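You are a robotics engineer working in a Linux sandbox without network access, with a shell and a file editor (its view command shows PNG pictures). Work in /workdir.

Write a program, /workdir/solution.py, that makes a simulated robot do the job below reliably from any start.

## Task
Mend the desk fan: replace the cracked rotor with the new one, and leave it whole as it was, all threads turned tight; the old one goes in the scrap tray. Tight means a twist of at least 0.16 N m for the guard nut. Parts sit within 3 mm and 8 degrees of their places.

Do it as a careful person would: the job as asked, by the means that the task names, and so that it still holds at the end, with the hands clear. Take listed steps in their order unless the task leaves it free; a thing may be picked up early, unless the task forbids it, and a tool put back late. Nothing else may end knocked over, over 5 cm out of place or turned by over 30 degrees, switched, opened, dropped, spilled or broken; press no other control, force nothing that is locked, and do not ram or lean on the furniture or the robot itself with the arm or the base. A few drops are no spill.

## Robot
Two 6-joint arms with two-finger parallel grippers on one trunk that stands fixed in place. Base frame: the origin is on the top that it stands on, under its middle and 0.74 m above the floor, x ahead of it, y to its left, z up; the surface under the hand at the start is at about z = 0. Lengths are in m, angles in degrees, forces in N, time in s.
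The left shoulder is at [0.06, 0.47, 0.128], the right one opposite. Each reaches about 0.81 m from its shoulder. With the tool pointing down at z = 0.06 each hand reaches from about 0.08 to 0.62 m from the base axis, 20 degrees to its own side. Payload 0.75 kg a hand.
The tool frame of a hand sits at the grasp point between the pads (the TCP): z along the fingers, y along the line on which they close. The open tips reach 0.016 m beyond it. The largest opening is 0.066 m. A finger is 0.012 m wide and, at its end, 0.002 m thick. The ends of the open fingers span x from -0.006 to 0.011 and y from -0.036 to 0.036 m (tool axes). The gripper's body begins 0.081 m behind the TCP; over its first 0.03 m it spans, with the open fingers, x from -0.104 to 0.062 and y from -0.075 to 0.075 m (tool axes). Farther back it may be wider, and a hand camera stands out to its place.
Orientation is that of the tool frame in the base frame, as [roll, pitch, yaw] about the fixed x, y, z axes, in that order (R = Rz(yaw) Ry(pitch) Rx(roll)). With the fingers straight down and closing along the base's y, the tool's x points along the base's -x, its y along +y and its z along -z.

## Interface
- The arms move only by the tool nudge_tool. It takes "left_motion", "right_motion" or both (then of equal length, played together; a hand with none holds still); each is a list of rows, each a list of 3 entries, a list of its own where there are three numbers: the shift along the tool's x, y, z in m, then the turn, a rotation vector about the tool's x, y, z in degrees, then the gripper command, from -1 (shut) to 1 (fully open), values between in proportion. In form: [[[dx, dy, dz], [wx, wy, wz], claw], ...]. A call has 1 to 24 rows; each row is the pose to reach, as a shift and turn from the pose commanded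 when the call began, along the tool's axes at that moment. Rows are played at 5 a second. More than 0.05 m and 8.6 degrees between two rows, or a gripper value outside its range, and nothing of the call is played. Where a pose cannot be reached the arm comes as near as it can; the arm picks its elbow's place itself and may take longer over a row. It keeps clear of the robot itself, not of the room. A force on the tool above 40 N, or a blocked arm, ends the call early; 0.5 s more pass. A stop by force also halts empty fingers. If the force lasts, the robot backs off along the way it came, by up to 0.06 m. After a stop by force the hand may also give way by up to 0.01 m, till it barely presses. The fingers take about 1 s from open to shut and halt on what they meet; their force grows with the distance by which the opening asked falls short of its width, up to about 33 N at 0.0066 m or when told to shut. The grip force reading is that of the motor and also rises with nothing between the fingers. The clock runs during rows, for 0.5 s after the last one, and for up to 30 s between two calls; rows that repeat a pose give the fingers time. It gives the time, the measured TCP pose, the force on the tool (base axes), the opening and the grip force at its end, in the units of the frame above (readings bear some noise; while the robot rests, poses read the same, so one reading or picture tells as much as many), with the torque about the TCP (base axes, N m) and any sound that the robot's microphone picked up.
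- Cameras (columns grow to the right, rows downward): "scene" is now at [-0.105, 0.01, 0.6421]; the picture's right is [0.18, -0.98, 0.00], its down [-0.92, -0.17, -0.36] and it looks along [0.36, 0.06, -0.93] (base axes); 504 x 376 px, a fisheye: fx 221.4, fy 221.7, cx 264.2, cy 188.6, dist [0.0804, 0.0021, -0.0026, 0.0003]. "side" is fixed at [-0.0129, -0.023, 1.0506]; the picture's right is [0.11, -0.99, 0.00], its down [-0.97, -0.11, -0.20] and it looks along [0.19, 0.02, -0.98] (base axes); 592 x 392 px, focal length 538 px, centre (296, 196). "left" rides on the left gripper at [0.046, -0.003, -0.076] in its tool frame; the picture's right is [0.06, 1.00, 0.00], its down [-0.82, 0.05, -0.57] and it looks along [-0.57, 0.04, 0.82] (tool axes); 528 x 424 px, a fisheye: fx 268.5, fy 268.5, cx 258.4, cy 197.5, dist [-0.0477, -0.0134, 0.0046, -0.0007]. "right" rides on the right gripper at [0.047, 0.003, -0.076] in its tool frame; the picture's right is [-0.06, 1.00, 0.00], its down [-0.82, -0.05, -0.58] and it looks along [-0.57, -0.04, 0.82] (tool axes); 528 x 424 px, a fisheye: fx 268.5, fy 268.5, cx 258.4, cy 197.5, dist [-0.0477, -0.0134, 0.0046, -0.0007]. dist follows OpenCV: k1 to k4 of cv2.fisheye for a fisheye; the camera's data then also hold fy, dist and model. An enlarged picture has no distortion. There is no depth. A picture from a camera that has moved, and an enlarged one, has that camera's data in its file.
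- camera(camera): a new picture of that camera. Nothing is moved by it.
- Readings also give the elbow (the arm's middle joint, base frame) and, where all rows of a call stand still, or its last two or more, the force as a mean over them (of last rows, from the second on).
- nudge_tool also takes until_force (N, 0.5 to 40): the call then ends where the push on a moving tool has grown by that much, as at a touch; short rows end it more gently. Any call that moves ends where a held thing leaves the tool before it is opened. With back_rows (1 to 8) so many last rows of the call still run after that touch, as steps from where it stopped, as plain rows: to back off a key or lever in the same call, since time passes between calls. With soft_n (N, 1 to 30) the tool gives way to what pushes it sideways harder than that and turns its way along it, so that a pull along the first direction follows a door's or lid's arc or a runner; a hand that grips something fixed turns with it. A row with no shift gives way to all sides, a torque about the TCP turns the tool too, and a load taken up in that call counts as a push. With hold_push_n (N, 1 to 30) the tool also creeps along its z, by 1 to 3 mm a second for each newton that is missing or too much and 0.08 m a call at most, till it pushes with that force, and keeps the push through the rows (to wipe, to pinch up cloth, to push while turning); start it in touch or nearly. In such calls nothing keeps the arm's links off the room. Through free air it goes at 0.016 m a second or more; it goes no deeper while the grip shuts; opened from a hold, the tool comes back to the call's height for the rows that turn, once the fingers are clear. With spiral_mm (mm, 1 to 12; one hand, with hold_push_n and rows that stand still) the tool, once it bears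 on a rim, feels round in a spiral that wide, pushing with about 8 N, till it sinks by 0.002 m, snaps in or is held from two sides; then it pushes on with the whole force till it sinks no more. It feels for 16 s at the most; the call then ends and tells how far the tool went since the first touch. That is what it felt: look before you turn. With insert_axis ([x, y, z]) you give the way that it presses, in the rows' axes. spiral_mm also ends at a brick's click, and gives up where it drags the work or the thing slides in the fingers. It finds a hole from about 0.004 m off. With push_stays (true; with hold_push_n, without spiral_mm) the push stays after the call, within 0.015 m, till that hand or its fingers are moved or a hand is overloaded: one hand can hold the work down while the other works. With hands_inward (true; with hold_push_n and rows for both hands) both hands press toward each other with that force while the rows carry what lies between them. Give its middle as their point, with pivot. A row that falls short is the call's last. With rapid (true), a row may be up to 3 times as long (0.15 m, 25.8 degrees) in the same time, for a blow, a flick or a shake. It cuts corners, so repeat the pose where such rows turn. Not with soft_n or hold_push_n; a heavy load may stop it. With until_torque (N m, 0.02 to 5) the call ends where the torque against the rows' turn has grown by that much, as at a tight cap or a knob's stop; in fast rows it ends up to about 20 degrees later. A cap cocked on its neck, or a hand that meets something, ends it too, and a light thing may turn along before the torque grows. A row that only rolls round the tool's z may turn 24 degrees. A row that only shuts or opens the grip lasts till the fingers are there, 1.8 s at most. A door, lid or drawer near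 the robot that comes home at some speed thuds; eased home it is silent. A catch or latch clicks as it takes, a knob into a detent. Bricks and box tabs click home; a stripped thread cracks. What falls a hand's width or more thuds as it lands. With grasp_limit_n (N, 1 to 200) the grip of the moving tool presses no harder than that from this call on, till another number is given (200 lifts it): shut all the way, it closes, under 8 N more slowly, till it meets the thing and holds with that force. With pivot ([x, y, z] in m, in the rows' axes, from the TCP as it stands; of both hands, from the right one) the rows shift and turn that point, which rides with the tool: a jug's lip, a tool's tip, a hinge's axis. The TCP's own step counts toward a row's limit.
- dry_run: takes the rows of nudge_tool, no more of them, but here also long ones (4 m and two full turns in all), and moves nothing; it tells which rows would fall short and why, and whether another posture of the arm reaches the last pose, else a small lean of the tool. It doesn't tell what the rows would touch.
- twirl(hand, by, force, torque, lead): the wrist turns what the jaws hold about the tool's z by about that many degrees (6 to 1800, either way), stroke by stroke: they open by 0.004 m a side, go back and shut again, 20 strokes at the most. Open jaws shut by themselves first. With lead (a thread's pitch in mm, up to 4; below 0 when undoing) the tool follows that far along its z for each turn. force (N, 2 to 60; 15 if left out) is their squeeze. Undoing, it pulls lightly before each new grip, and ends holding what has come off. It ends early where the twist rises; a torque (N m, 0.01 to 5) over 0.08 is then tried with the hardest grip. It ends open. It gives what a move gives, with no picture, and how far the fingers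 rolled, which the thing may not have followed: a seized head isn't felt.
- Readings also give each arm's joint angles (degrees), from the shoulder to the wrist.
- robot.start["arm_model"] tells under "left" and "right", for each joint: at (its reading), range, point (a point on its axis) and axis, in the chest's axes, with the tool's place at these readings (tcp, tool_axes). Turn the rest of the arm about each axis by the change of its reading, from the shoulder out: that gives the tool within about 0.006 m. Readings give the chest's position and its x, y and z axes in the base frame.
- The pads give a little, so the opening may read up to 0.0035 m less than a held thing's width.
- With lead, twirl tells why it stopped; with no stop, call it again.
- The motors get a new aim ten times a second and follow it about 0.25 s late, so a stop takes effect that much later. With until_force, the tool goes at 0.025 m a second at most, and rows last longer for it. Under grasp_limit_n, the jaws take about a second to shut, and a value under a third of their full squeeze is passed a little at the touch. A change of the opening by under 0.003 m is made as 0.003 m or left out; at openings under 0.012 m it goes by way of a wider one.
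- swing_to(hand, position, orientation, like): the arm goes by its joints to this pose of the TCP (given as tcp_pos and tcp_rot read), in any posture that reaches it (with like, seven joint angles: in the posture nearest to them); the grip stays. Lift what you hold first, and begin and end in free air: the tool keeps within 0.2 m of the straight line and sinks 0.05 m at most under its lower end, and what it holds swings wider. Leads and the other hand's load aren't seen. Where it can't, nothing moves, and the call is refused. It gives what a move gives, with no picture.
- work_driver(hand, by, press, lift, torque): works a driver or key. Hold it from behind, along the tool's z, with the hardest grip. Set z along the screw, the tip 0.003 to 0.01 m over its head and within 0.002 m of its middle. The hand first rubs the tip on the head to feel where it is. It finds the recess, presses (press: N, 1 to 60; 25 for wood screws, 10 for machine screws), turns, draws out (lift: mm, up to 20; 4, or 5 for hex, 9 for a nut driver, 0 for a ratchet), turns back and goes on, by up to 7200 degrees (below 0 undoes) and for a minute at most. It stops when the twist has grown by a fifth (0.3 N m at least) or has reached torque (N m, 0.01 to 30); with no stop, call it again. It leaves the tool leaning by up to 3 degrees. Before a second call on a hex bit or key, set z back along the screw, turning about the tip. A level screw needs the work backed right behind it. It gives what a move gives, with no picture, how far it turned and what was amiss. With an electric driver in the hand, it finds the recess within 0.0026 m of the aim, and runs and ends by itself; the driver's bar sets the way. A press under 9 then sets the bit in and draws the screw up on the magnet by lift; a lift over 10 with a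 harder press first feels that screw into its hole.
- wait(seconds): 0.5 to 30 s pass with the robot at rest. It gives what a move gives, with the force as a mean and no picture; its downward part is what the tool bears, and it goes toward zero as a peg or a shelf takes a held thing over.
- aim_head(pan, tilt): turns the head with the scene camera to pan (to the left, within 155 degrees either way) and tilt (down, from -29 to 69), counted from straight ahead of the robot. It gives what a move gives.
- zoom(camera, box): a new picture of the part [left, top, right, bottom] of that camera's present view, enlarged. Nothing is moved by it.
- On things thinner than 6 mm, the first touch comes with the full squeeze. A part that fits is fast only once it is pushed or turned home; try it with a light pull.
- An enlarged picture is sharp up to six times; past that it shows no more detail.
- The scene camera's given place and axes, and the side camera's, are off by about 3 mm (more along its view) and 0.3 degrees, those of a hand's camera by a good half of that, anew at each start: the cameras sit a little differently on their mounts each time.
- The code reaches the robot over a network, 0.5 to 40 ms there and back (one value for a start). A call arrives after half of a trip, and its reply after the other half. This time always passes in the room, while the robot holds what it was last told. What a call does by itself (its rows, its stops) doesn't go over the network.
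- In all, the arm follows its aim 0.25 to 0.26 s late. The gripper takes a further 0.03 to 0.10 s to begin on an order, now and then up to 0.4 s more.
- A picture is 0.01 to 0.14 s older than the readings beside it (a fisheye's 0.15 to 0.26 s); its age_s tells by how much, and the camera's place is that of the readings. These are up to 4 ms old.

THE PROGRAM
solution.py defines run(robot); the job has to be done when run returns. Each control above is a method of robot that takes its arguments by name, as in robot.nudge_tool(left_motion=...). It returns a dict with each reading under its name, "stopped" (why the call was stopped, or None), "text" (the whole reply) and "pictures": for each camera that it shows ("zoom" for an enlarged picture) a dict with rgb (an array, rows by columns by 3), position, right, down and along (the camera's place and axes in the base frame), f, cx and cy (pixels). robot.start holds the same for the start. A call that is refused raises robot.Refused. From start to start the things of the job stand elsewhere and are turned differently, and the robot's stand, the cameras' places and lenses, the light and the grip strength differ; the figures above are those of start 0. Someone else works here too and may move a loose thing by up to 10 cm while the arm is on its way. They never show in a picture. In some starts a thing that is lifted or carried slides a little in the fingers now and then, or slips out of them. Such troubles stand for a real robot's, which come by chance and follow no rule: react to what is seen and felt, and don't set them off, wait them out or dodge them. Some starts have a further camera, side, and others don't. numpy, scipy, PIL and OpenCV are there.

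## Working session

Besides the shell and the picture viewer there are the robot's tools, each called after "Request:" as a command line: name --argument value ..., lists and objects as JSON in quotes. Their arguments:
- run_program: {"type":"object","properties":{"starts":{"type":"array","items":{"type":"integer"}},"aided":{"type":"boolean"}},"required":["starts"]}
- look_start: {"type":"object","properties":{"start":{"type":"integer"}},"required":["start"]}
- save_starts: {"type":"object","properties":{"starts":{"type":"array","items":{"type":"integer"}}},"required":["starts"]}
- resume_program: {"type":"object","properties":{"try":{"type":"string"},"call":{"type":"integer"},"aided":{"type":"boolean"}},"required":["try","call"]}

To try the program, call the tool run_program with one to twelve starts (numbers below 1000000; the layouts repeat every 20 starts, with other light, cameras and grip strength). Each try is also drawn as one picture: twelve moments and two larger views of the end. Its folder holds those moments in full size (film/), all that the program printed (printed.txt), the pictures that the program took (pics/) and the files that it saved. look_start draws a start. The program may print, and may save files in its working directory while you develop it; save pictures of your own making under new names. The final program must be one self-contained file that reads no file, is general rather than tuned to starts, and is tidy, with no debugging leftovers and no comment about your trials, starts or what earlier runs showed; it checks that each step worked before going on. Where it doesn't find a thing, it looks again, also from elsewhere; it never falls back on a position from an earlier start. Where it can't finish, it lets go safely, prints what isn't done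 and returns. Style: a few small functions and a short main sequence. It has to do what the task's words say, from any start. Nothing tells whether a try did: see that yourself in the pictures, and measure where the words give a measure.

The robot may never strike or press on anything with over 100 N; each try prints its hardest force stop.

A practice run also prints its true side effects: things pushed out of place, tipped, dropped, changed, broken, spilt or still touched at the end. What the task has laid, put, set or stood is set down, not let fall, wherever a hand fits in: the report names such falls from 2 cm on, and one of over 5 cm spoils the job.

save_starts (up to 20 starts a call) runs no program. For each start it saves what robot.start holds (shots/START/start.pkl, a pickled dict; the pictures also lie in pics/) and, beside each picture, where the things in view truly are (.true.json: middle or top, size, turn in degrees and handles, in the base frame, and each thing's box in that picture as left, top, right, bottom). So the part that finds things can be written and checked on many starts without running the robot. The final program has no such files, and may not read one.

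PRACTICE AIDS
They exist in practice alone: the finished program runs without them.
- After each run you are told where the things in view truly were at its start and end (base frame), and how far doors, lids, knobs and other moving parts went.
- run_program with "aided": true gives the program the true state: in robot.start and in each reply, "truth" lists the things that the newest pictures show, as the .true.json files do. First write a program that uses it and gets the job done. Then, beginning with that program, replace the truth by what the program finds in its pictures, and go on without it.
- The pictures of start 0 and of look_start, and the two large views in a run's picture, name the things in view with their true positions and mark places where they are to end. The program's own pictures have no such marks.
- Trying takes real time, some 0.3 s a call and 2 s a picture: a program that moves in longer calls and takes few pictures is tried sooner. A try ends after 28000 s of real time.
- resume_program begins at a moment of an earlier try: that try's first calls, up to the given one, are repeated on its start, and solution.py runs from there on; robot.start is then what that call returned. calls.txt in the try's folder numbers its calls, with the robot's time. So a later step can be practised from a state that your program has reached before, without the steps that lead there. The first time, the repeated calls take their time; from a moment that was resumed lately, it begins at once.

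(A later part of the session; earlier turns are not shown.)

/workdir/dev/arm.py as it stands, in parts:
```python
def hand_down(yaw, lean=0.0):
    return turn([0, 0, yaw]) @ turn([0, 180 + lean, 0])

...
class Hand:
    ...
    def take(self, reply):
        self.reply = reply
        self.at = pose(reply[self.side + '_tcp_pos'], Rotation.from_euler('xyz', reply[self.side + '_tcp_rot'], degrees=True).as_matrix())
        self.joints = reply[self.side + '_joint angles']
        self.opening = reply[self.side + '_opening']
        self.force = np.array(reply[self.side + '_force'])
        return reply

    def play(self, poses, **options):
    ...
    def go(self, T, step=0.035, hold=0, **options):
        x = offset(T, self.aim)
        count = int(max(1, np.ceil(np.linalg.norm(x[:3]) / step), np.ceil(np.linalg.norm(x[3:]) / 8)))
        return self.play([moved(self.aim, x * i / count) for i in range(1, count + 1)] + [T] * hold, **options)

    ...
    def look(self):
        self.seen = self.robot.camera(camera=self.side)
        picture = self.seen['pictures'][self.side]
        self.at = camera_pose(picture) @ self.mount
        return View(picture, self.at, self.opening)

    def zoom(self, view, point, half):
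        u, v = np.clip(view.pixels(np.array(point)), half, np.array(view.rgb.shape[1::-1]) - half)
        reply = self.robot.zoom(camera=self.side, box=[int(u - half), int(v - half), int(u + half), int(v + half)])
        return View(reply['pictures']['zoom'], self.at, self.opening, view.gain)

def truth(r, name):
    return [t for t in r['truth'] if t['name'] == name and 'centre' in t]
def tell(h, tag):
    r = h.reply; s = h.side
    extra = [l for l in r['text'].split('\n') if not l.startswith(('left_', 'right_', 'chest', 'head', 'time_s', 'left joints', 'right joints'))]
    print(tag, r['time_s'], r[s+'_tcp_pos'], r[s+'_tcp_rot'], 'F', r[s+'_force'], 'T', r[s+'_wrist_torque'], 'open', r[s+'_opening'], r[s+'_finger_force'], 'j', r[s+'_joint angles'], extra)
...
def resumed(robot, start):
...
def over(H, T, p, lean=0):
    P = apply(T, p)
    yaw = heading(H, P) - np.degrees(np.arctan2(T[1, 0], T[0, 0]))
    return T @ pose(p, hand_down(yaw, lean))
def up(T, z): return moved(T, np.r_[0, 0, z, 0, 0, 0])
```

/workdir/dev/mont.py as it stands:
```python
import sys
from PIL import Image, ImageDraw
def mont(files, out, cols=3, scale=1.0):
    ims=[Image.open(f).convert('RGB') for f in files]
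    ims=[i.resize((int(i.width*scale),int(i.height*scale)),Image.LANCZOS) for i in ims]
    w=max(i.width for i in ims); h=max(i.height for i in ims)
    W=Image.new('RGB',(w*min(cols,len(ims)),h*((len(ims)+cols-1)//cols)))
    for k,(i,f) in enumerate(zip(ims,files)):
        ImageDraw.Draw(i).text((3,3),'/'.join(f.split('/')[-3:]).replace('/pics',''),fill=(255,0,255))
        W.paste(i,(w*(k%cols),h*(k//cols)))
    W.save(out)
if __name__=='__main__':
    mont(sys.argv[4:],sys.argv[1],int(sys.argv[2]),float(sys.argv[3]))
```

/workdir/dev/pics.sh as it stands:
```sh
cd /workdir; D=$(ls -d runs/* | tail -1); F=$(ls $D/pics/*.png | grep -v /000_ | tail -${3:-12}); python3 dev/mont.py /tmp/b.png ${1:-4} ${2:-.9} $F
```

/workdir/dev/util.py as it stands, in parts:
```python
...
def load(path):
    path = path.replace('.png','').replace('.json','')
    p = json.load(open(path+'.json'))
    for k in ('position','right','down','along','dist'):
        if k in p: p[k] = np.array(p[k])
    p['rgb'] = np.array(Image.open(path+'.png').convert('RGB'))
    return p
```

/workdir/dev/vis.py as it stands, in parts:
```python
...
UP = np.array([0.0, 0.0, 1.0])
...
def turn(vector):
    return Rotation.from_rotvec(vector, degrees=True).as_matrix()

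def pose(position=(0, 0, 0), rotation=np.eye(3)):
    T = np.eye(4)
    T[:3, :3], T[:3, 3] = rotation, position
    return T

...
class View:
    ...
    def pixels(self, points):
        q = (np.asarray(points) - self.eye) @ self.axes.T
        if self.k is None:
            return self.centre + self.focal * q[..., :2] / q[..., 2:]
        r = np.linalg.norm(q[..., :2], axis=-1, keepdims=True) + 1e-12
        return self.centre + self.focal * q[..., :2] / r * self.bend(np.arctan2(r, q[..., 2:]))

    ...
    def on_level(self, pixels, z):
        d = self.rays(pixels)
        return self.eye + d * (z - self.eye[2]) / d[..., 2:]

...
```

Request:
resume_program --try "012_start1" --call 174 --aided true

```text
start 1: the program ran to its end; ended at 327 s after 59 calls; force stops 0; side effects: df body is still touched; df worn is still touched; picture: runs/013_start1/film.png
truly, at the start (base frame, m): desk fan middle [0.292, 0.001, 0.053], turned -127.0 degrees; fan guard middle [0.292, 0.001, 0.104], turned -127.0 degrees; new rotor middle [0.252, -0.238, 0.014], turned -105.0 degrees; guard nut middle [0.346, 0.073, 0.106], turned -127.0 degrees; guard nut middle [0.237, -0.07, 0.106], turned -127.0 degrees; cracked rotor middle [0.289, 0.001, 0.078], turned -127.0 degrees; scrap tray top [0.26, 0.326, 0.004], turned -105.0 degrees; scrap tray middle [0.26, 0.326, 0.015], turned -105.0 degrees; leaflet middle [0.596, 0.017, 0.133], turned -92.0 degrees
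truly, at the end (base frame, m): desk fan middle [0.289, 0.008, 0.059], turned -113.0 degrees; fan guard middle [0.424, -0.198, 0.009], turned -115.0 degrees; new rotor middle [0.252, -0.238, 0.014], turned -105.0 degrees; guard nut middle [0.144, 0.127, 0.008], turned -133.0 degrees; guard nut middle [0.145, -0.129, 0.008], turned -135.0 degrees; cracked rotor middle [0.286, 0.006, 0.084], turned -113.0 degrees; scrap tray top [0.26, 0.326, 0.004], turned -105.0 degrees; leaflet middle [0.598, 0.017, 0.133], turned -92.0 degrees; scrap tray middle [0.26, 0.326, 0.015], turned -105.0 degrees
  locate 0.92 [-3.6  4.1  1.2 -0.4 -1.7  2.3]
  locate 0.88 [ 0.6 -0.1 -0.2 -0.1  0.  -0.1]
hold 291.6 [0.2552, -0.0848, 0.1002] [-178.0, 35.8, -111.6] F [4.6, 10.2, -0.3] T [-0.42, 0.31, -0.01] open 0.0236 33.3 j [62.4, 0.9, 0.0, 122.4, 4.2, 20.9, -8.8] []
  locate 0.79 [-6.  -3.6  0.2 -1.7  1.7  3.1]
  locate 0.8 [ 2.3  1.1  0.5 -0.4  0.6  0.4]
rotor 315.9 [0.2946, -0.0028, 0.0982] [-178.3, 22.1, 116.1] F [5.5, -8.3, 11.1] T [0.45, -0.15, -0.16] open 0.0328 33.2 j [62.8, 22.4, 0.0, 86.9, 2.7, 48.7, -2.8] []
press 317.5 [0.2551, -0.0858, 0.1] [-177.9, 36.3, -111.6] F [-1.6, -5.5, 13.4] T [-0.69, 0.42, 0.02] open 0.0236 33.1 j [62.4, 0.6, 0.0, 123.0, 4.1, 20.1, -8.7] []
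[ 0.2946 -0.0027  0.0982] [ 1.8 -0.4  3.2] [0.2551, -0.0858, 0.1] [-0.9, -2.6, 10.5] None
     [([0.293, -0.002, 0.078], -115.0, 0), ([0.295, -0.001, 0.053], -115.0, 0)]
[ 0.2937 -0.0015  0.0983] [ 2.3 -1.4 -0.8] [0.2544, -0.0847, 0.1002] [-2.1, -1.2, 7.8] None
     [([0.292, 0.0, 0.078], -115.0, 0), ([0.294, 0.001, 0.053], -115.0, 0)]
[ 0.2919 -0.0002  0.0985] [ 1.  -0.7 -4.5] [0.2532, -0.0836, 0.0999] [-1.8, -0.9, 7.1] None
     [([0.29, 0.001, 0.078], -114.0, 0), ([0.292, 0.002, 0.053], -114.0, 0)]
[0.2892 0.0015 0.0989] [-5.   6.8 -9.8] [0.2507, -0.0818, 0.1002] [-3.0, 2.3, 2.2] None
     [([0.287, 0.003, 0.078], -114.0, 0), ([0.289, 0.004, 0.053], -114.0, 0)]
[0.2884 0.0025 0.0995] [ -6.7  10.3 -12.2] [0.2505, -0.0812, 0.1007] [-2.6, 2.7, 2.0] None
     [([0.287, 0.004, 0.079], -114.0, 0), ([0.289, 0.005, 0.054], -114.0, 0)]
[0.2879 0.0034 0.1018] [ -6.8  13.1 -13.9] [0.2507, -0.0807, 0.1011] [-3.8, 3.2, 3.0] None
     [([0.286, 0.005, 0.081], -113.0, 1), ([0.289, 0.007, 0.056], -113.0, 1)]
[0.288  0.0038 0.1036] [ -6.    9.2 -15. ] [0.2509, -0.0803, 0.1016] [-2.9, 3.0, 4.0] None
     [([0.286, 0.006, 0.082], -113.0, 2), ([0.289, 0.008, 0.058], -113.0, 2)]
[0.2875 0.0042 0.1051] [ -4.5   6.9 -16.5] [0.251, -0.0801, 0.1019] [-2.5, 4.0, 2.6] None
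     [([0.286, 0.006, 0.084], -113.0, 3), ([0.289, 0.008, 0.059], -113.0, 3)]
```

```bash
cd /workdir; ls runs/013_start1/pics | grep png; bash dev/pics.sh 4 .9 20
```

```text
211_zoom.png
214_right.png
217_right.png
221_right.png
229_right.png
231_right.png
235_left.png
243_left.png
251_left.png
252_scene.png
253_zoom.png
254_side.png
257_left.png
259_left.png
261_left.png
263_left.png
265_left.png
267_left.png
269_left.png
271_left.png
272_right.png
```

View /tmp/b.png

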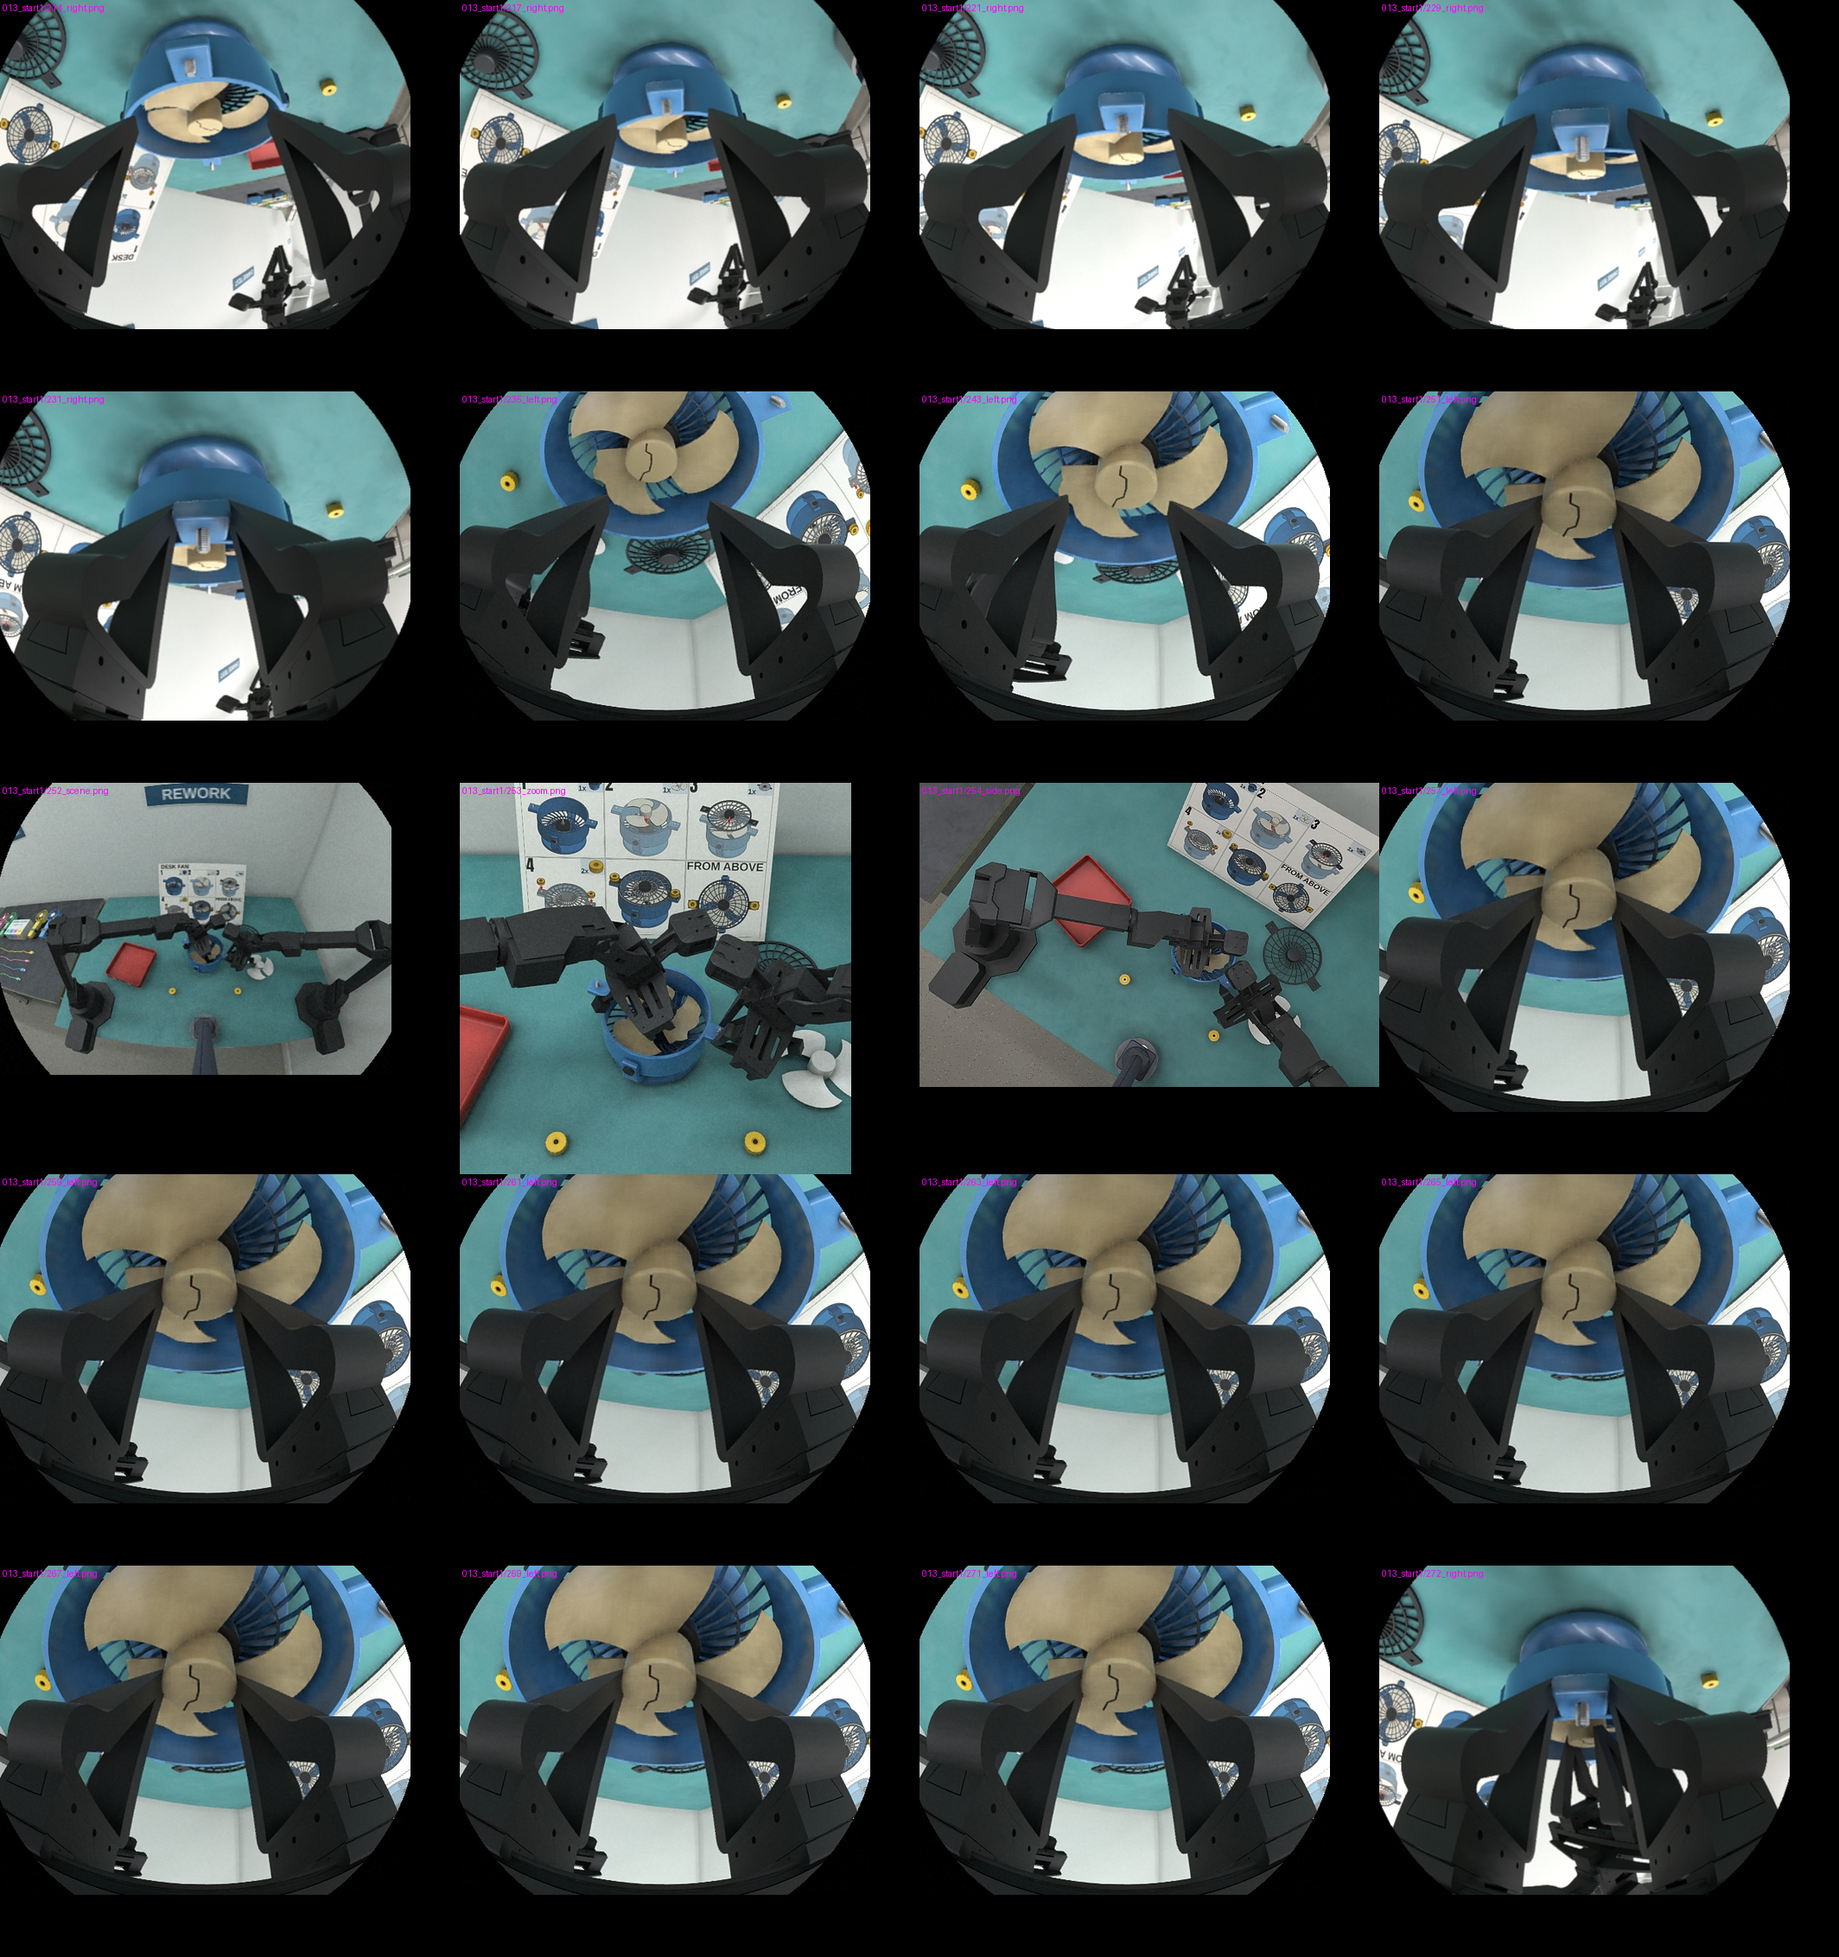

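```bash
cd /workdir; python3 -c "
from PIL import Image
a=Image.open('runs/013_start1/pics/253_zoom.png'); b=Image.open('runs/013_start1/pics/254_side.png')
print(a.size,b.size)
W=Image.new('RGB',(2000,1000)); W.paste(a.resize((1000,1000),Image.LANCZOS),(0,0)); W.paste(b.crop((270,100,550,380)).resize((1000,1000),Image.LANCZOS),(1000,0)); W.save('/tmp/b.png')"; cat runs/013_start1/calls.txt | tail -64 | cut -c1-150
```

```text
(504, 504) (592, 392)
170 271.4 s camera
171 273.0 s nudge_tool
172 273.0 s camera
173 273.1 s zoom
174 273.1 s zoom
175 274.2 s wait
176 275.0 s nudge_tool
177 275.0 s camera
178 276.0 s nudge_tool
179 277.3 s nudge_tool
180 277.4 s camera
181 279.6 s nudge_tool
182 281.0 s nudge_tool
183 282.1 s nudge_tool
184 282.2 s camera
185 284.2 s nudge_tool
186 285.6 s nudge_tool
187 286.8 s nudge_tool
188 287.9 s nudge_tool
189 289.1 s nudge_tool
190 290.2 s nudge_tool
191 290.2 s camera
192 291.6 s nudge_tool
193 291.7 s camera
194 292.9 s aim_head
195 295.4 s nudge_tool
196 296.4 s nudge_tool
197 296.4 s camera
198 298.5 s nudge_tool
199 300.1 s nudge_tool
200 301.8 s nudge_tool
201 303.0 s nudge_tool
202 304.1 s nudge_tool
203 305.3 s nudge_tool
204 305.3 s camera
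205 308.8 s nudge_tool
206 310.0 s nudge_tool
207 311.1 s nudge_tool
208 312.3 s nudge_tool
209 313.4 s nudge_tool
210 314.6 s nudge_tool
211 315.9 s nudge_tool
212 316.0 s camera
213 316.0 s camera
214 316.1 s zoom
215 316.1 s camera
216 317.5 s nudge_tool
217 318.6 s nudge_tool
218 318.7 s camera
219 319.8 s nudge_tool
220 319.9 s camera
221 321.0 s nudge_tool
222 321.1 s camera
223 322.2 s nudge_tool
224 322.3 s camera
225 323.4 s nudge_tool
226 323.5 s camera
227 324.6 s nudge_tool
228 324.7 s camera
229 325.8 s nudge_tool
230 325.9 s camera
231 327.0 s nudge_tool
232 327.1 s camera
233 327.1 s camera
```

View /tmp/b.png

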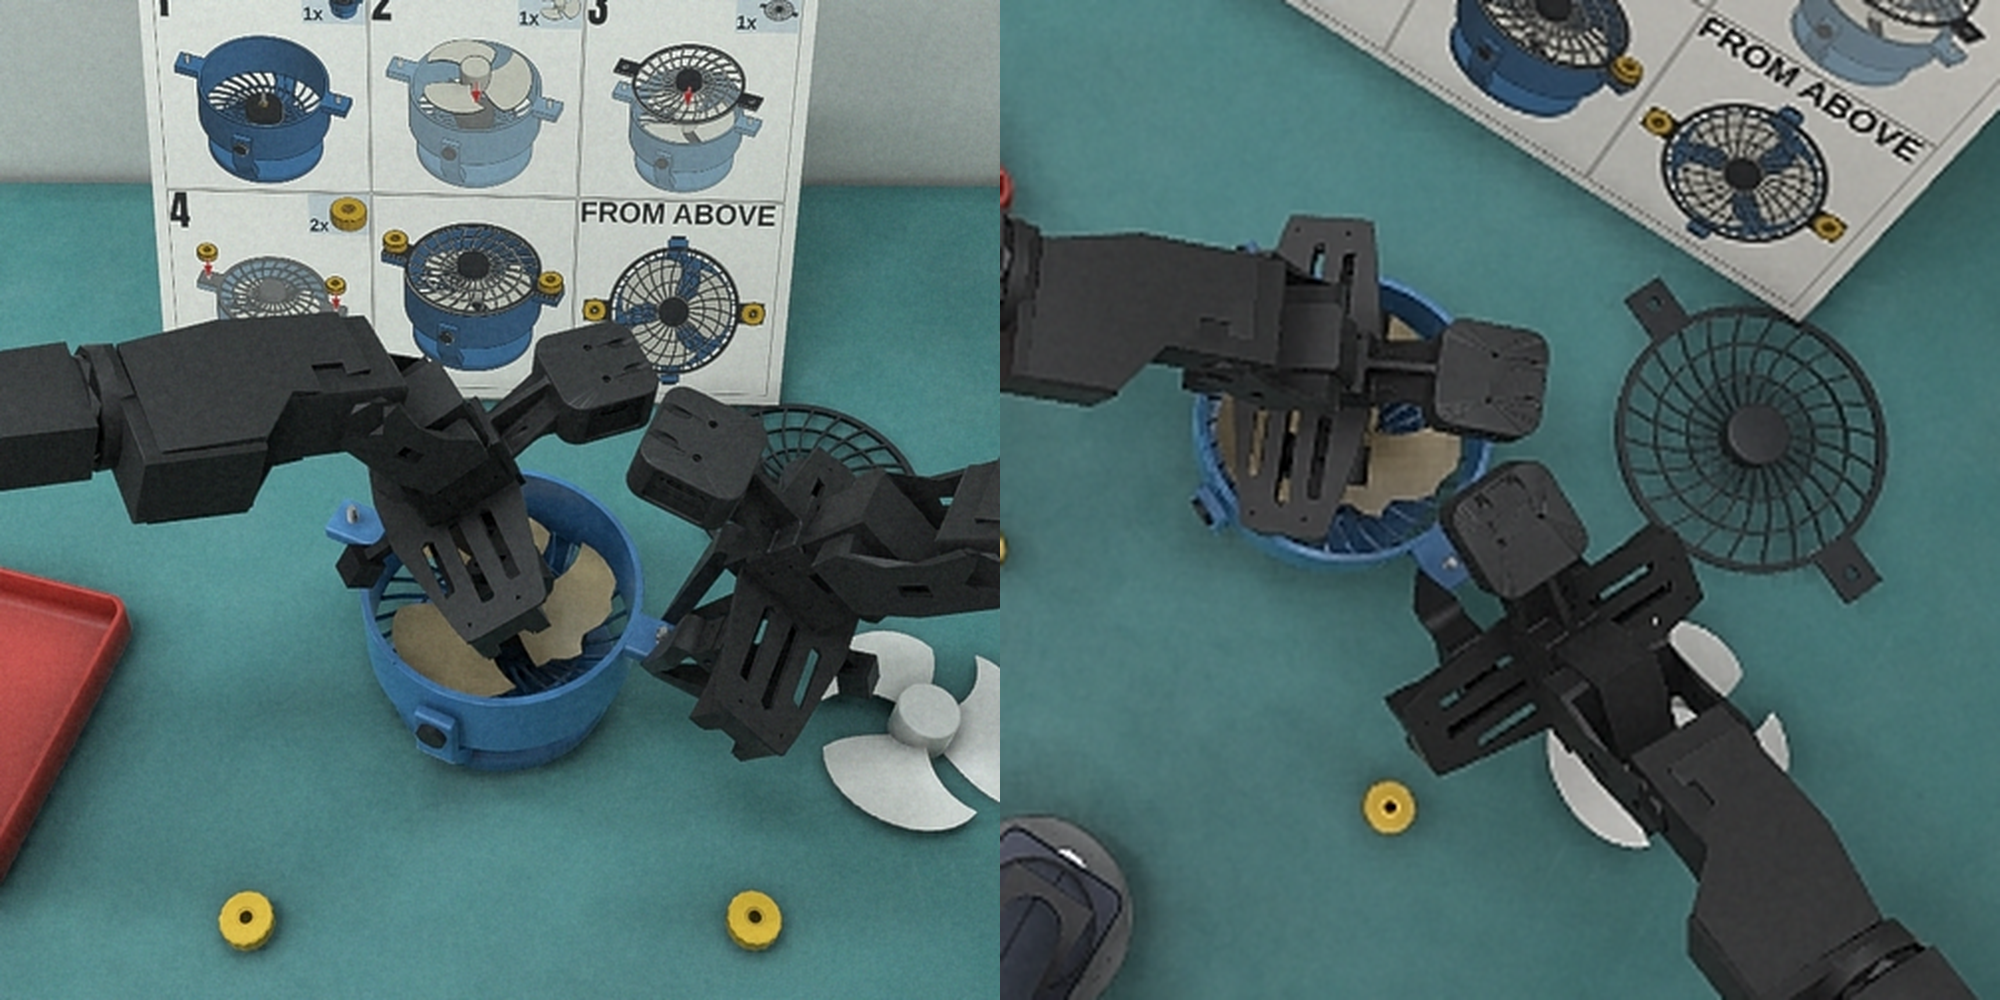

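```bash
cd /workdir; python3 - <<'E'
import pickle
s=pickle.load(open('shots/1/start.pkl','rb'))
print(s['arm_model']['left'])
import json
for t in json.load(open([f for f in __import__('glob').glob('shots/1/pics/*scene.true.json')][0])): print(t)
E
cat > dev/e1.py <<'E'
def run(robot):
    L, R = resumed(robot, 1)
    def st(tag):
        s = robot.camera(camera='left'); r = L.reply
        print(tag, r['left_tcp_pos'], r['left_force'], r['left_opening'], '|', r['right_tcp_pos'], r['right_force'], r.get('sound'), [(t['centre'], t['yaw'], t['tilt']) for t in truth(s, 'cracked rotor') + truth(s, 'desk fan')])
    axis = (R.aim[:3, :3].T @ -UP).tolist()
    R.play([R.aim] * 12, hold_push_n=22, push_stays=True, insert_axis=axis); tell(R, 'press')
    L.take(R.reply); st('p')
    for i in range(10):
        L.go(up(L.aim, .007), step=.003); st(i)
    R.look()
E
cat dev/vis.py dev/arm.py dev/models.py dev/e1.py > solution.py
```

```text
{'at': [49.64, 3.52, 0.01, 82.82, 0.05, 94.27, 49.49], 'range': [[-175.0, 175.0], [-104.0, 70.0], [0.0, 0.0], [2.0, 178.0], [-175.0, 175.0], [-105.0, 126.0], [-175.0, 175.0]], 'point': [[0.06, 0.47, -0.048], [0.06, 0.47, 0.0], [0.06, 0.47, 0.0], [0.1104, 0.4107, 0.2958], [0.2397, 0.2586, 0.3086], [0.3043, 0.1826, 0.315], [0.3035, 0.1834, 0.2102]], 'axis': [[0.0, 0.0, -1.0], [0.7619, 0.6477, 0.0], [0.0, 0.0, 0.0], [0.7619, 0.6477, 0.0], [-0.6463, 0.7604, -0.0638], [0.762, 0.6476, -0.0009], [0.0076, -0.0076, 0.9999]], 'slides': [False, False, False, False, False, False, False], 'tcp': [0.3029, 0.1841, 0.1152], 'tool_axes': [[-1.0, 0.0018, 0.0069], [0.0019, 1.0, 0.0075], [-0.0068, 0.0076, -0.9999]]}
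time_s
things
```

Request:
resume_program --try "013_start1" --call 215 --aided true

```text
start 1: the program ran to its end; ended at 333 s after 24 calls; force stops 0; side effects: df body is still touched; df worn is still touched; picture: runs/014_start1/film.png
truly, at the start (base frame, m): desk fan middle [0.292, 0.001, 0.053], turned -127.0 degrees; fan guard middle [0.292, 0.001, 0.104], turned -127.0 degrees; new rotor middle [0.252, -0.238, 0.014], turned -105.0 degrees; guard nut middle [0.346, 0.073, 0.106], turned -127.0 degrees; guard nut middle [0.237, -0.07, 0.106], turned -127.0 degrees; cracked rotor middle [0.289, 0.001, 0.078], turned -127.0 degrees; scrap tray top [0.26, 0.326, 0.004], turned -105.0 degrees; scrap tray middle [0.26, 0.326, 0.015], turned -105.0 degrees; leaflet middle [0.596, 0.017, 0.133], turned -92.0 degrees
truly, at the end (base frame, m): desk fan middle [0.292, 0.017, 0.075], turned -112.0 degrees; fan guard middle [0.424, -0.198, 0.009], turned -115.0 degrees; new rotor middle [0.252, -0.238, 0.014], turned -105.0 degrees; guard nut middle [0.144, 0.127, 0.008], turned -133.0 degrees; guard nut middle [0.145, -0.129, 0.008], turned -135.0 degrees; cracked rotor middle [0.288, 0.007, 0.098], turned -113.0 degrees; scrap tray top [0.26, 0.326, 0.004], turned -105.0 degrees; leaflet middle [0.598, 0.017, 0.133], turned -92.0 degrees; scrap tray middle [0.26, 0.326, 0.015], turned -105.0 degrees
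press 320.1 [0.2556, -0.0853, 0.0991] [-177.7, 38.1, -111.4] F [-11.5, -20.6, 29.4] T [-0.74, 0.37, 0.09] open 0.024 33.1 j [62.4, 0.5, 0.0, 124.4, 5.1, 17.1, -9.7] []
p [0.2945, -0.0024, 0.0983] [3.6, -5.4, 12.1] 0.0328 | [0.2556, -0.0853, 0.0991] [-11.5, -20.6, 29.4] None [([0.293, -0.001, 0.078], -115.0, 0), ([0.295, 0.0, 0.053], -115.0, 0)]
0 [0.2945, -0.0008, 0.0983] [-2.1, 8.1, 0.6] 0.0328 | [0.2563, -0.0836, 0.0989] [-6.3, -17.9, 27.3] None [([0.293, 0.001, 0.078], -114.0, 0), ([0.295, 0.002, 0.053], -114.0, 0)]
1 [0.2943, 0.0017, 0.0983] [-2.4, 9.2, -5.3] 0.0328 | [0.2567, -0.081, 0.0982] [-7.8, -15.8, 25.1] None [([0.293, 0.003, 0.078], -114.0, 0), ([0.295, 0.004, 0.053], -114.0, 0)]
2 [0.2941, 0.0039, 0.0983] [-1.3, 7.5, -8.8] 0.0328 | [0.2573, -0.0792, 0.098] [-5.6, -11.6, 26.1] None [([0.292, 0.005, 0.078], -113.0, 0), ([0.294, 0.007, 0.053], -113.0, 0)]
3 [0.2933, 0.0059, 0.0988] [-2.8, 11.4, -14.3] 0.0328 | [0.2578, -0.077, 0.0975] [-6.9, -11.1, 27.7] None [([0.292, 0.008, 0.078], -113.0, 0), ([0.294, 0.009, 0.053], -113.0, 0)]
4 [0.2925, 0.0072, 0.102] [-6.4, 17.2, -19.1] 0.0328 | [0.2571, -0.0754, 0.0956] [-5.0, -8.2, 29.1] None [([0.291, 0.009, 0.081], -113.0, 3), ([0.294, 0.012, 0.056], -113.0, 3)]
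5 [0.2923, 0.0077, 0.105] [-5.3, 15.9, -19.8] 0.0328 | [0.257, -0.0751, 0.0939] [-3.9, -4.3, 25.3] None [([0.291, 0.01, 0.083], -113.0, 5), ([0.294, 0.013, 0.058], -113.0, 5)]
6 [0.2925, 0.0061, 0.111] [-7.1, 14.8, -20.7] 0.0332 | [0.2568, -0.0755, 0.0897] [-1.9, -0.8, 21.2] None [([0.291, 0.009, 0.088], -114.0, 11), ([0.295, 0.015, 0.064], -114.0, 11)]
7 [0.2906, 0.0051, 0.1152] [-5.7, 10.9, -22.4] 0.0332 | [0.2566, -0.076, 0.0858] [0.2, 3.0, 16.5] None [([0.29, 0.008, 0.091], -114.0, 16), ([0.294, 0.016, 0.068], -113.0, 16)]
8 [0.2892, 0.0043, 0.1188] [-5.1, 7.9, -21.3] 0.0336 | [0.2564, -0.0761, 0.0848] [0.3, 4.7, 14.0] None [([0.289, 0.008, 0.094], -113.0, 19), ([0.293, 0.017, 0.071], -113.0, 19)]
9 [0.288, 0.0032, 0.1236] [-4.4, 5.5, -22.6] 0.0336 | [0.256, -0.0762, 0.0835] [0.8, 5.8, 12.8] None [([0.288, 0.007, 0.098], -113.0, 22), ([0.292, 0.017, 0.075], -112.0, 22)]
```

```bash
cd /workdir; cat > dev/e1.py <<'E'
def run(robot):
    L, R = resumed(robot, 1)
    R.go(up(R.aim, .03))
    v = R.look()
    t = truth(R.seen, 'desk fan')[0]
    print(t)
    fan0 = pose([*t['centre'][:2], 0.099], turn([0, 0, t['yaw']]))
    robot.aim_head(pan=0, tilt=40)
    s = View(robot.camera(camera='scene')['pictures']['scene'])
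    for p, h in (([.596, .13, .2], 26), ([.596, .02, .2], 26), (fan0[:3, 3] - [0, 0, .04], 45)):
        u, v = s.pixels(np.array(p))
        robot.zoom(camera='scene', box=[int(u-h), int(v-h), int(u+h), int(v+h)])
    for lean, r, z in ((-45, .15, .0), (-60, .14, -.03)):
        R.go(fan0 @ pose([r, 0, z], hand_down(180, lean)))
        v = R.look(); tell(R, 'look')
        R.zoom(v, fan0[:3, 3] - [0, 0, .05], 110)
    R.go(up(R.aim, .1))
    L.go(over(L, fan0, [0, 0, .05], -10))
    v = L.look(); L.zoom(v, fan0[:3, 3] - [0, 0, .03], 90)
E
cat dev/vis.py dev/arm.py dev/models.py dev/e1.py > solution.py
```

```text
(no output)
```

Request:
resume_program --try "012_start1" --call 174 --aided true

```text
start 1: the program ran to its end; ended at 283 s after 18 calls; force stops 0; side effects: none; picture: runs/015_start1/film.png
truly, at the start (base frame, m): desk fan middle [0.292, 0.001, 0.053], turned -127.0 degrees; fan guard middle [0.292, 0.001, 0.104], turned -127.0 degrees; new rotor middle [0.252, -0.238, 0.014], turned -105.0 degrees; guard nut middle [0.346, 0.073, 0.106], turned -127.0 degrees; guard nut middle [0.237, -0.07, 0.106], turned -127.0 degrees; cracked rotor middle [0.289, 0.001, 0.078], turned -127.0 degrees; scrap tray top [0.26, 0.326, 0.004], turned -105.0 degrees; scrap tray middle [0.26, 0.326, 0.015], turned -105.0 degrees; leaflet middle [0.596, 0.017, 0.133], turned -92.0 degrees
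truly, at the end (base frame, m): desk fan middle [0.295, 0.0, 0.053], turned -115.0 degrees; fan guard middle [0.424, -0.198, 0.009], turned -115.0 degrees; new rotor middle [0.252, -0.238, 0.014], turned -105.0 degrees; guard nut middle [0.144, 0.127, 0.008], turned -133.0 degrees; guard nut middle [0.145, -0.129, 0.008], turned -135.0 degrees; cracked rotor middle [0.293, -0.001, 0.078], turned -115.0 degrees; scrap tray top [0.26, 0.326, 0.004], turned -105.0 degrees; leaflet middle [0.598, 0.017, 0.133], turned -92.0 degrees; scrap tray middle [0.26, 0.326, 0.015], turned -105.0 degrees
{'name': 'desk fan', 'centre': [0.295, 0.0, 0.053], 'size': [0.204, 0.182, 0.106], 'yaw': -115.0, 'tilt': 0, 'foot_top_z': [0.0, 0.106]}
look 277.8 [0.2326, -0.1358, 0.1011] [-179.5, 45.1, -114.3] F [4.2, 10.5, -2.4] T [-0.23, 0.2, 0.17] open 0.066 0.0 j [61.3, -10.4, 0.0, 140.2, 27.3, 5.9, -30.4] []
look 278.7 [0.233, -0.1355, 0.1014] [-179.9, 46.5, -114.7] F [3.6, 7.8, -0.4] T [-0.21, 0.28, 0.26] open 0.066 0.0 j [61.1, -10.5, 0.0, 141.0, 44.2, 4.2, -47.1] ["right hand out of reach, approached as far as the arm can: row 1 (row 1: the arm can't take that pose from this posture; short by 0.014 m and 7.0 degrees)"]
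```

```bash
cd /workdir; bash dev/pics.sh 4 .95 10
```

```text
(no output)
```

View /tmp/b.png

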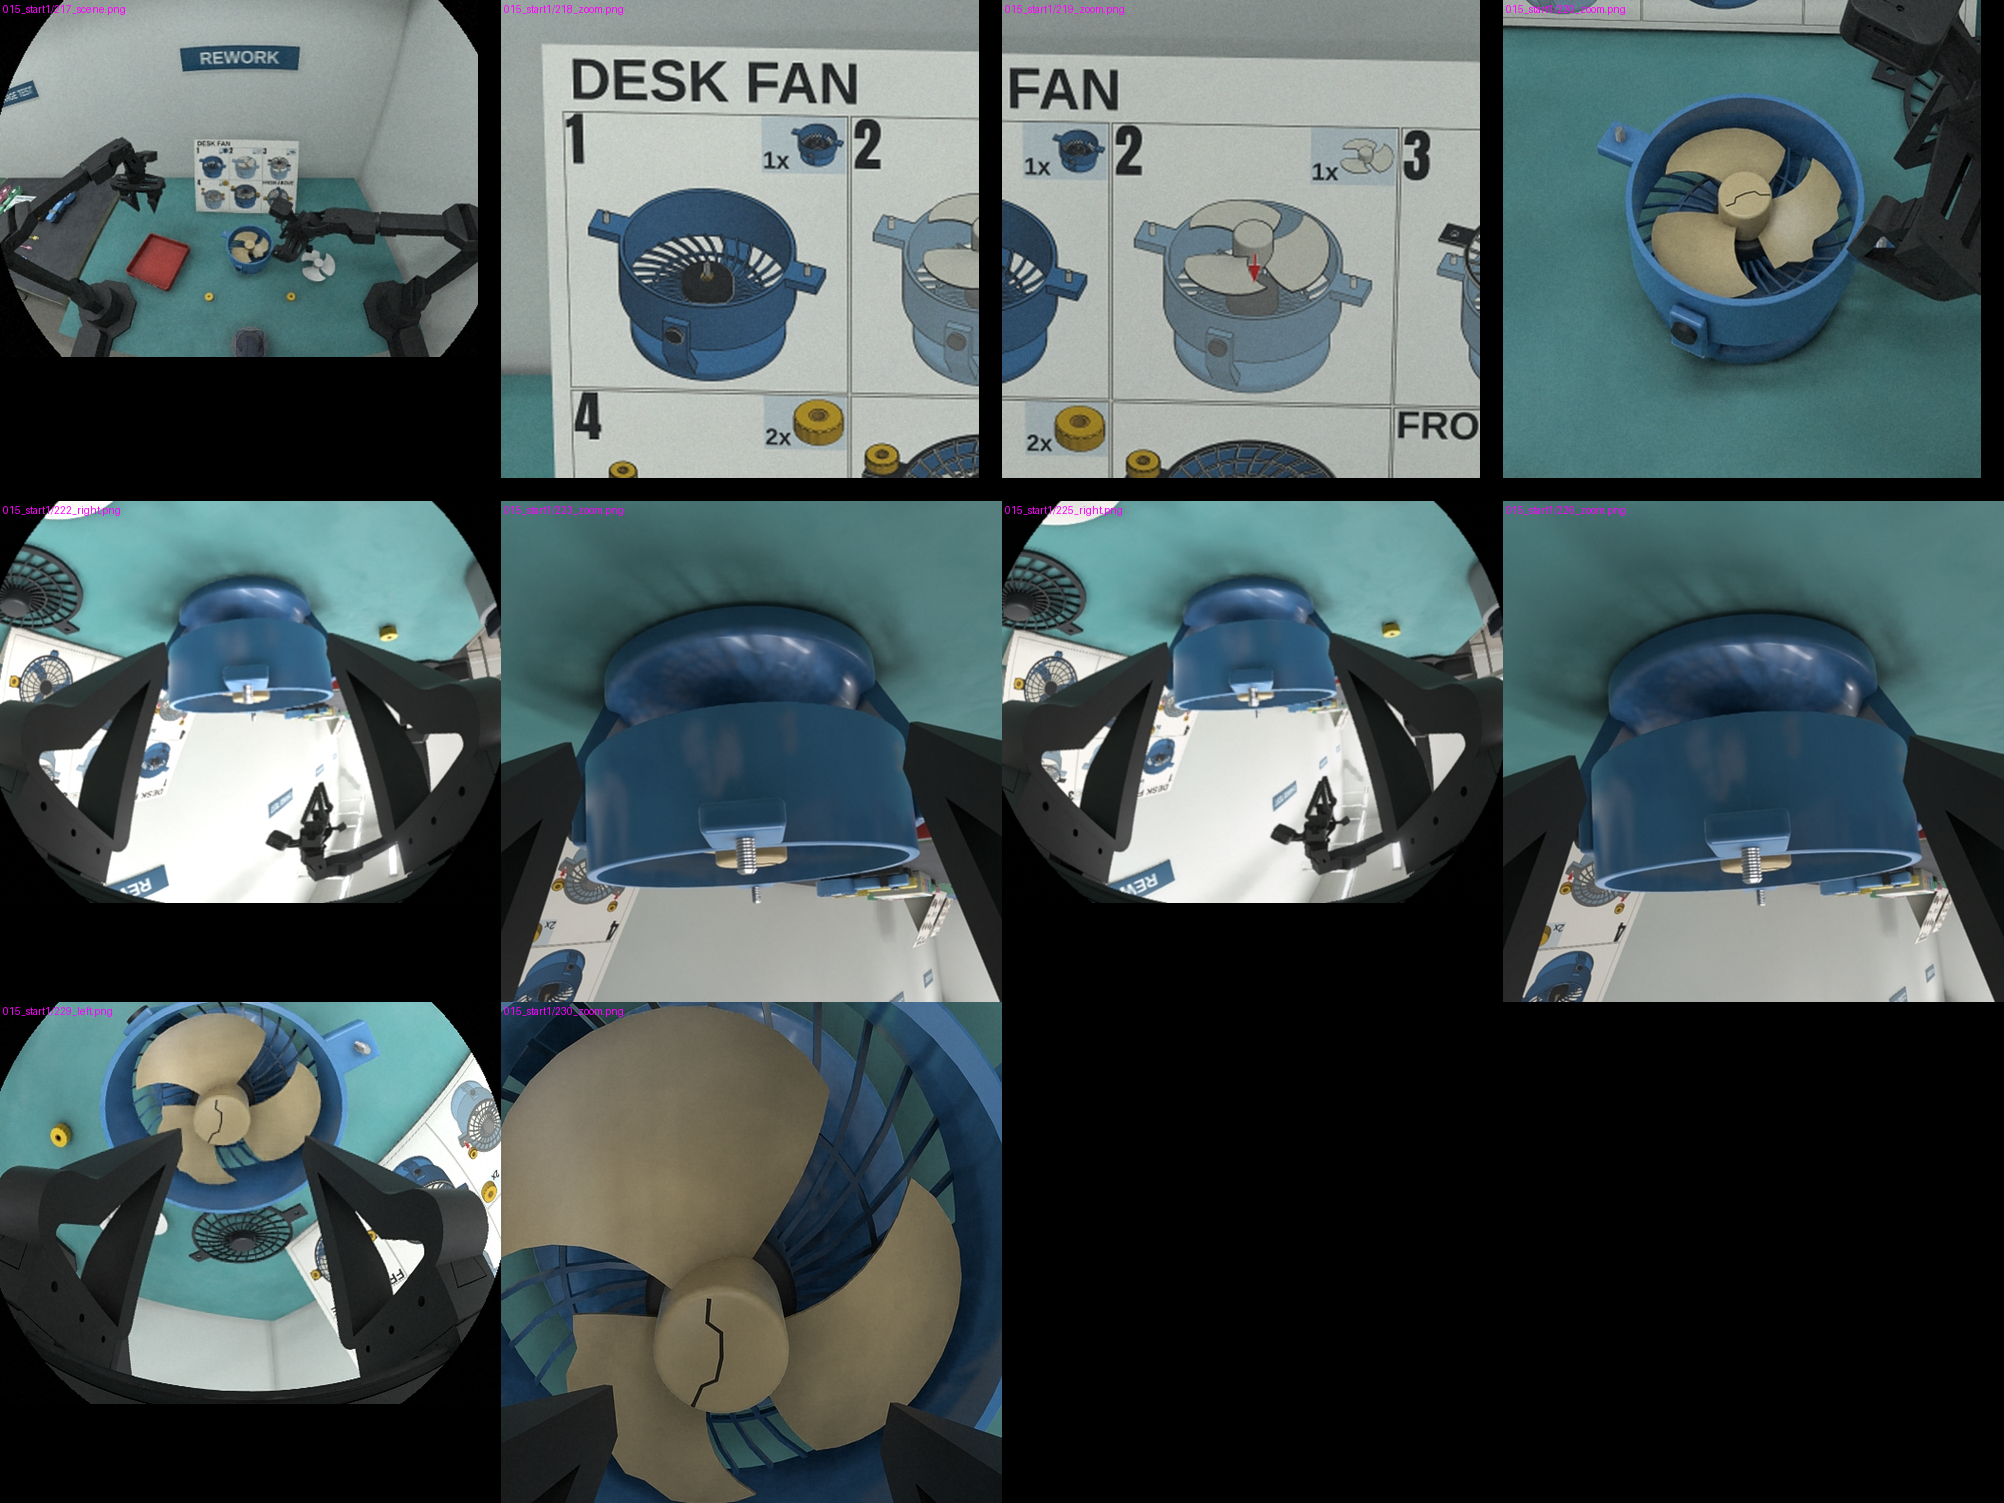

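```bash
cd /workdir; cut -c1-260 runs/012_start1/printed.txt | tail -30; python3 - <<'E'
import sys; sys.path.insert(0,'dev')
from vis import *; from util import load
v=View(load('runs/015_start1/pics/223_zoom.png'))
k=1/.95
c=np.array([.295-.0036,0.004])
for nm,uv,z in [('base bottom near',(740,604),0),('base left',(604,685),.005),('base right',(874,680),.005),('housing bottom near',(765,702),.05),('base top edge near',(745,628),.012)]:
    p=v.on_level(np.array([(uv[0]-501)*k,(uv[1]-501)*k]),z); print(nm,p,np.linalg.norm(p[:2]-c))
print(v.eye)
E
```

```text
  locate 0.86 [-2.8  3.7 -0.6  0.5  0.6 -0. ]
  locate 0.81 [ 0.7 -0.2 -0.   0.1  0.1 -0. ]
guard 257.1 [0.293, 0.0038, 0.1174] [179.6, 0.1, -115.5] F [2.4, 3.9, 4.5] T [-0.05, 0.38, 0.0] open 0.0344 33.1 j [63.7, 37.0, 0.0, 55.8, 0.4, 87.1, -0.9] []
   truth fan guard [([0.294, 0.001, 0.142], -115.0, 0)]
   truth desk fan [([0.295, 0.0, 0.053], -115.0, 0)]
STOP right stopped in row 13 (right hand): the force on the tool changed by as much as was asked; the commanded pose now lies on the row's line, as far along as the tool got
down 265.9 [0.4242, -0.1962, 0.0225] [179.8, 1.3, -115.8] F [3.2, 1.5, 0.0] T [0.03, 0.05, -0.02] open 0.0344 33.3 j [36.6, 27.1, 0.0, 91.9, 0.8, 59.9, -28.1] ["stopped in row 13 (right hand): the force on the tool changed by as much as was asked; the commande
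   truth fan guard [([0.424, -0.198, 0.009], -115.0, 0)]
rotor 282.5 [0.2933, 0.0026, 0.095] [179.4, 0.1, -116.2] F [-1.7, -3.6, 4.9] T [0.11, -0.14, -0.02] open 0.0324 33.1 j [63.5, 37.3, 0.0, 59.5, 0.6, 83.1, -0.4] []
pull 283.7 [0.2933, 0.0026, 0.095] [179.4, 0.0, -116.2] F [-8.5, -16.1, -6.2] T [0.54, -0.33, 0.01] open 0.0324 33.6 j [63.5, 37.4, 0.0, 59.4, 0.6, 83.3, -0.4] []
   truth cracked rotor [([0.293, -0.001, 0.078], -115.0, 0)]
   truth desk fan [([0.295, 0.0, 0.053], -115.0, 0)]
pull 284.9 [0.2922, 0.0008, 0.0952] [179.4, -1.0, -116.2] F [-5.0, -8.8, -3.2] T [0.36, -0.02, -0.01] open 0.0324 33.0 j [63.5, 37.6, 0.0, 58.9, 0.6, 84.5, -0.4] []
   truth cracked rotor [([0.292, -0.003, 0.078], -115.0, 0)]
   truth desk fan [([0.294, -0.002, 0.053], -115.0, 0)]
pull 286.1 [0.2922, 0.0008, 0.0981] [179.4, -1.1, -116.2] F [-11.3, -21.0, -11.3] T [0.45, -0.12, -0.05] open 0.0324 33.3 j [63.5, 37.7, 0.0, 58.2, 0.6, 85.2, -0.4] []
   truth cracked rotor [([0.292, -0.003, 0.08], -115.0, 0)]
   truth desk fan [([0.294, -0.002, 0.056], -115.0, 0)]
pull 287.3 [0.2921, 0.0005, 0.1019] [179.4, -1.3, -116.2] F [-11.2, -21.6, -11.4] T [0.46, -0.1, 0.01] open 0.0324 32.4 j [63.5, 37.8, 0.0, 57.4, 0.6, 86.2, -0.4] []
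   truth cracked rotor [([0.292, -0.003, 0.084], -115.0, 0)]
   truth desk fan [([0.294, -0.002, 0.06], -115.0, 0)]
base bottom near [ 0.2681385 -0.0569025  0.       ] 0.06519365390338464
base left [ 0.34972785 -0.0416517   0.005     ] 0.07406899467034472
base right [0.23485563 0.02313519 0.005     ] 0.05969440154950866
housing bottom near [ 0.253253   -0.07255846  0.05      ] 0.08553591115654559
base top edge near [ 0.26558162 -0.05884974  0.012     ] 0.06794614407300756
[ 0.1939 -0.2134  0.1207]
```

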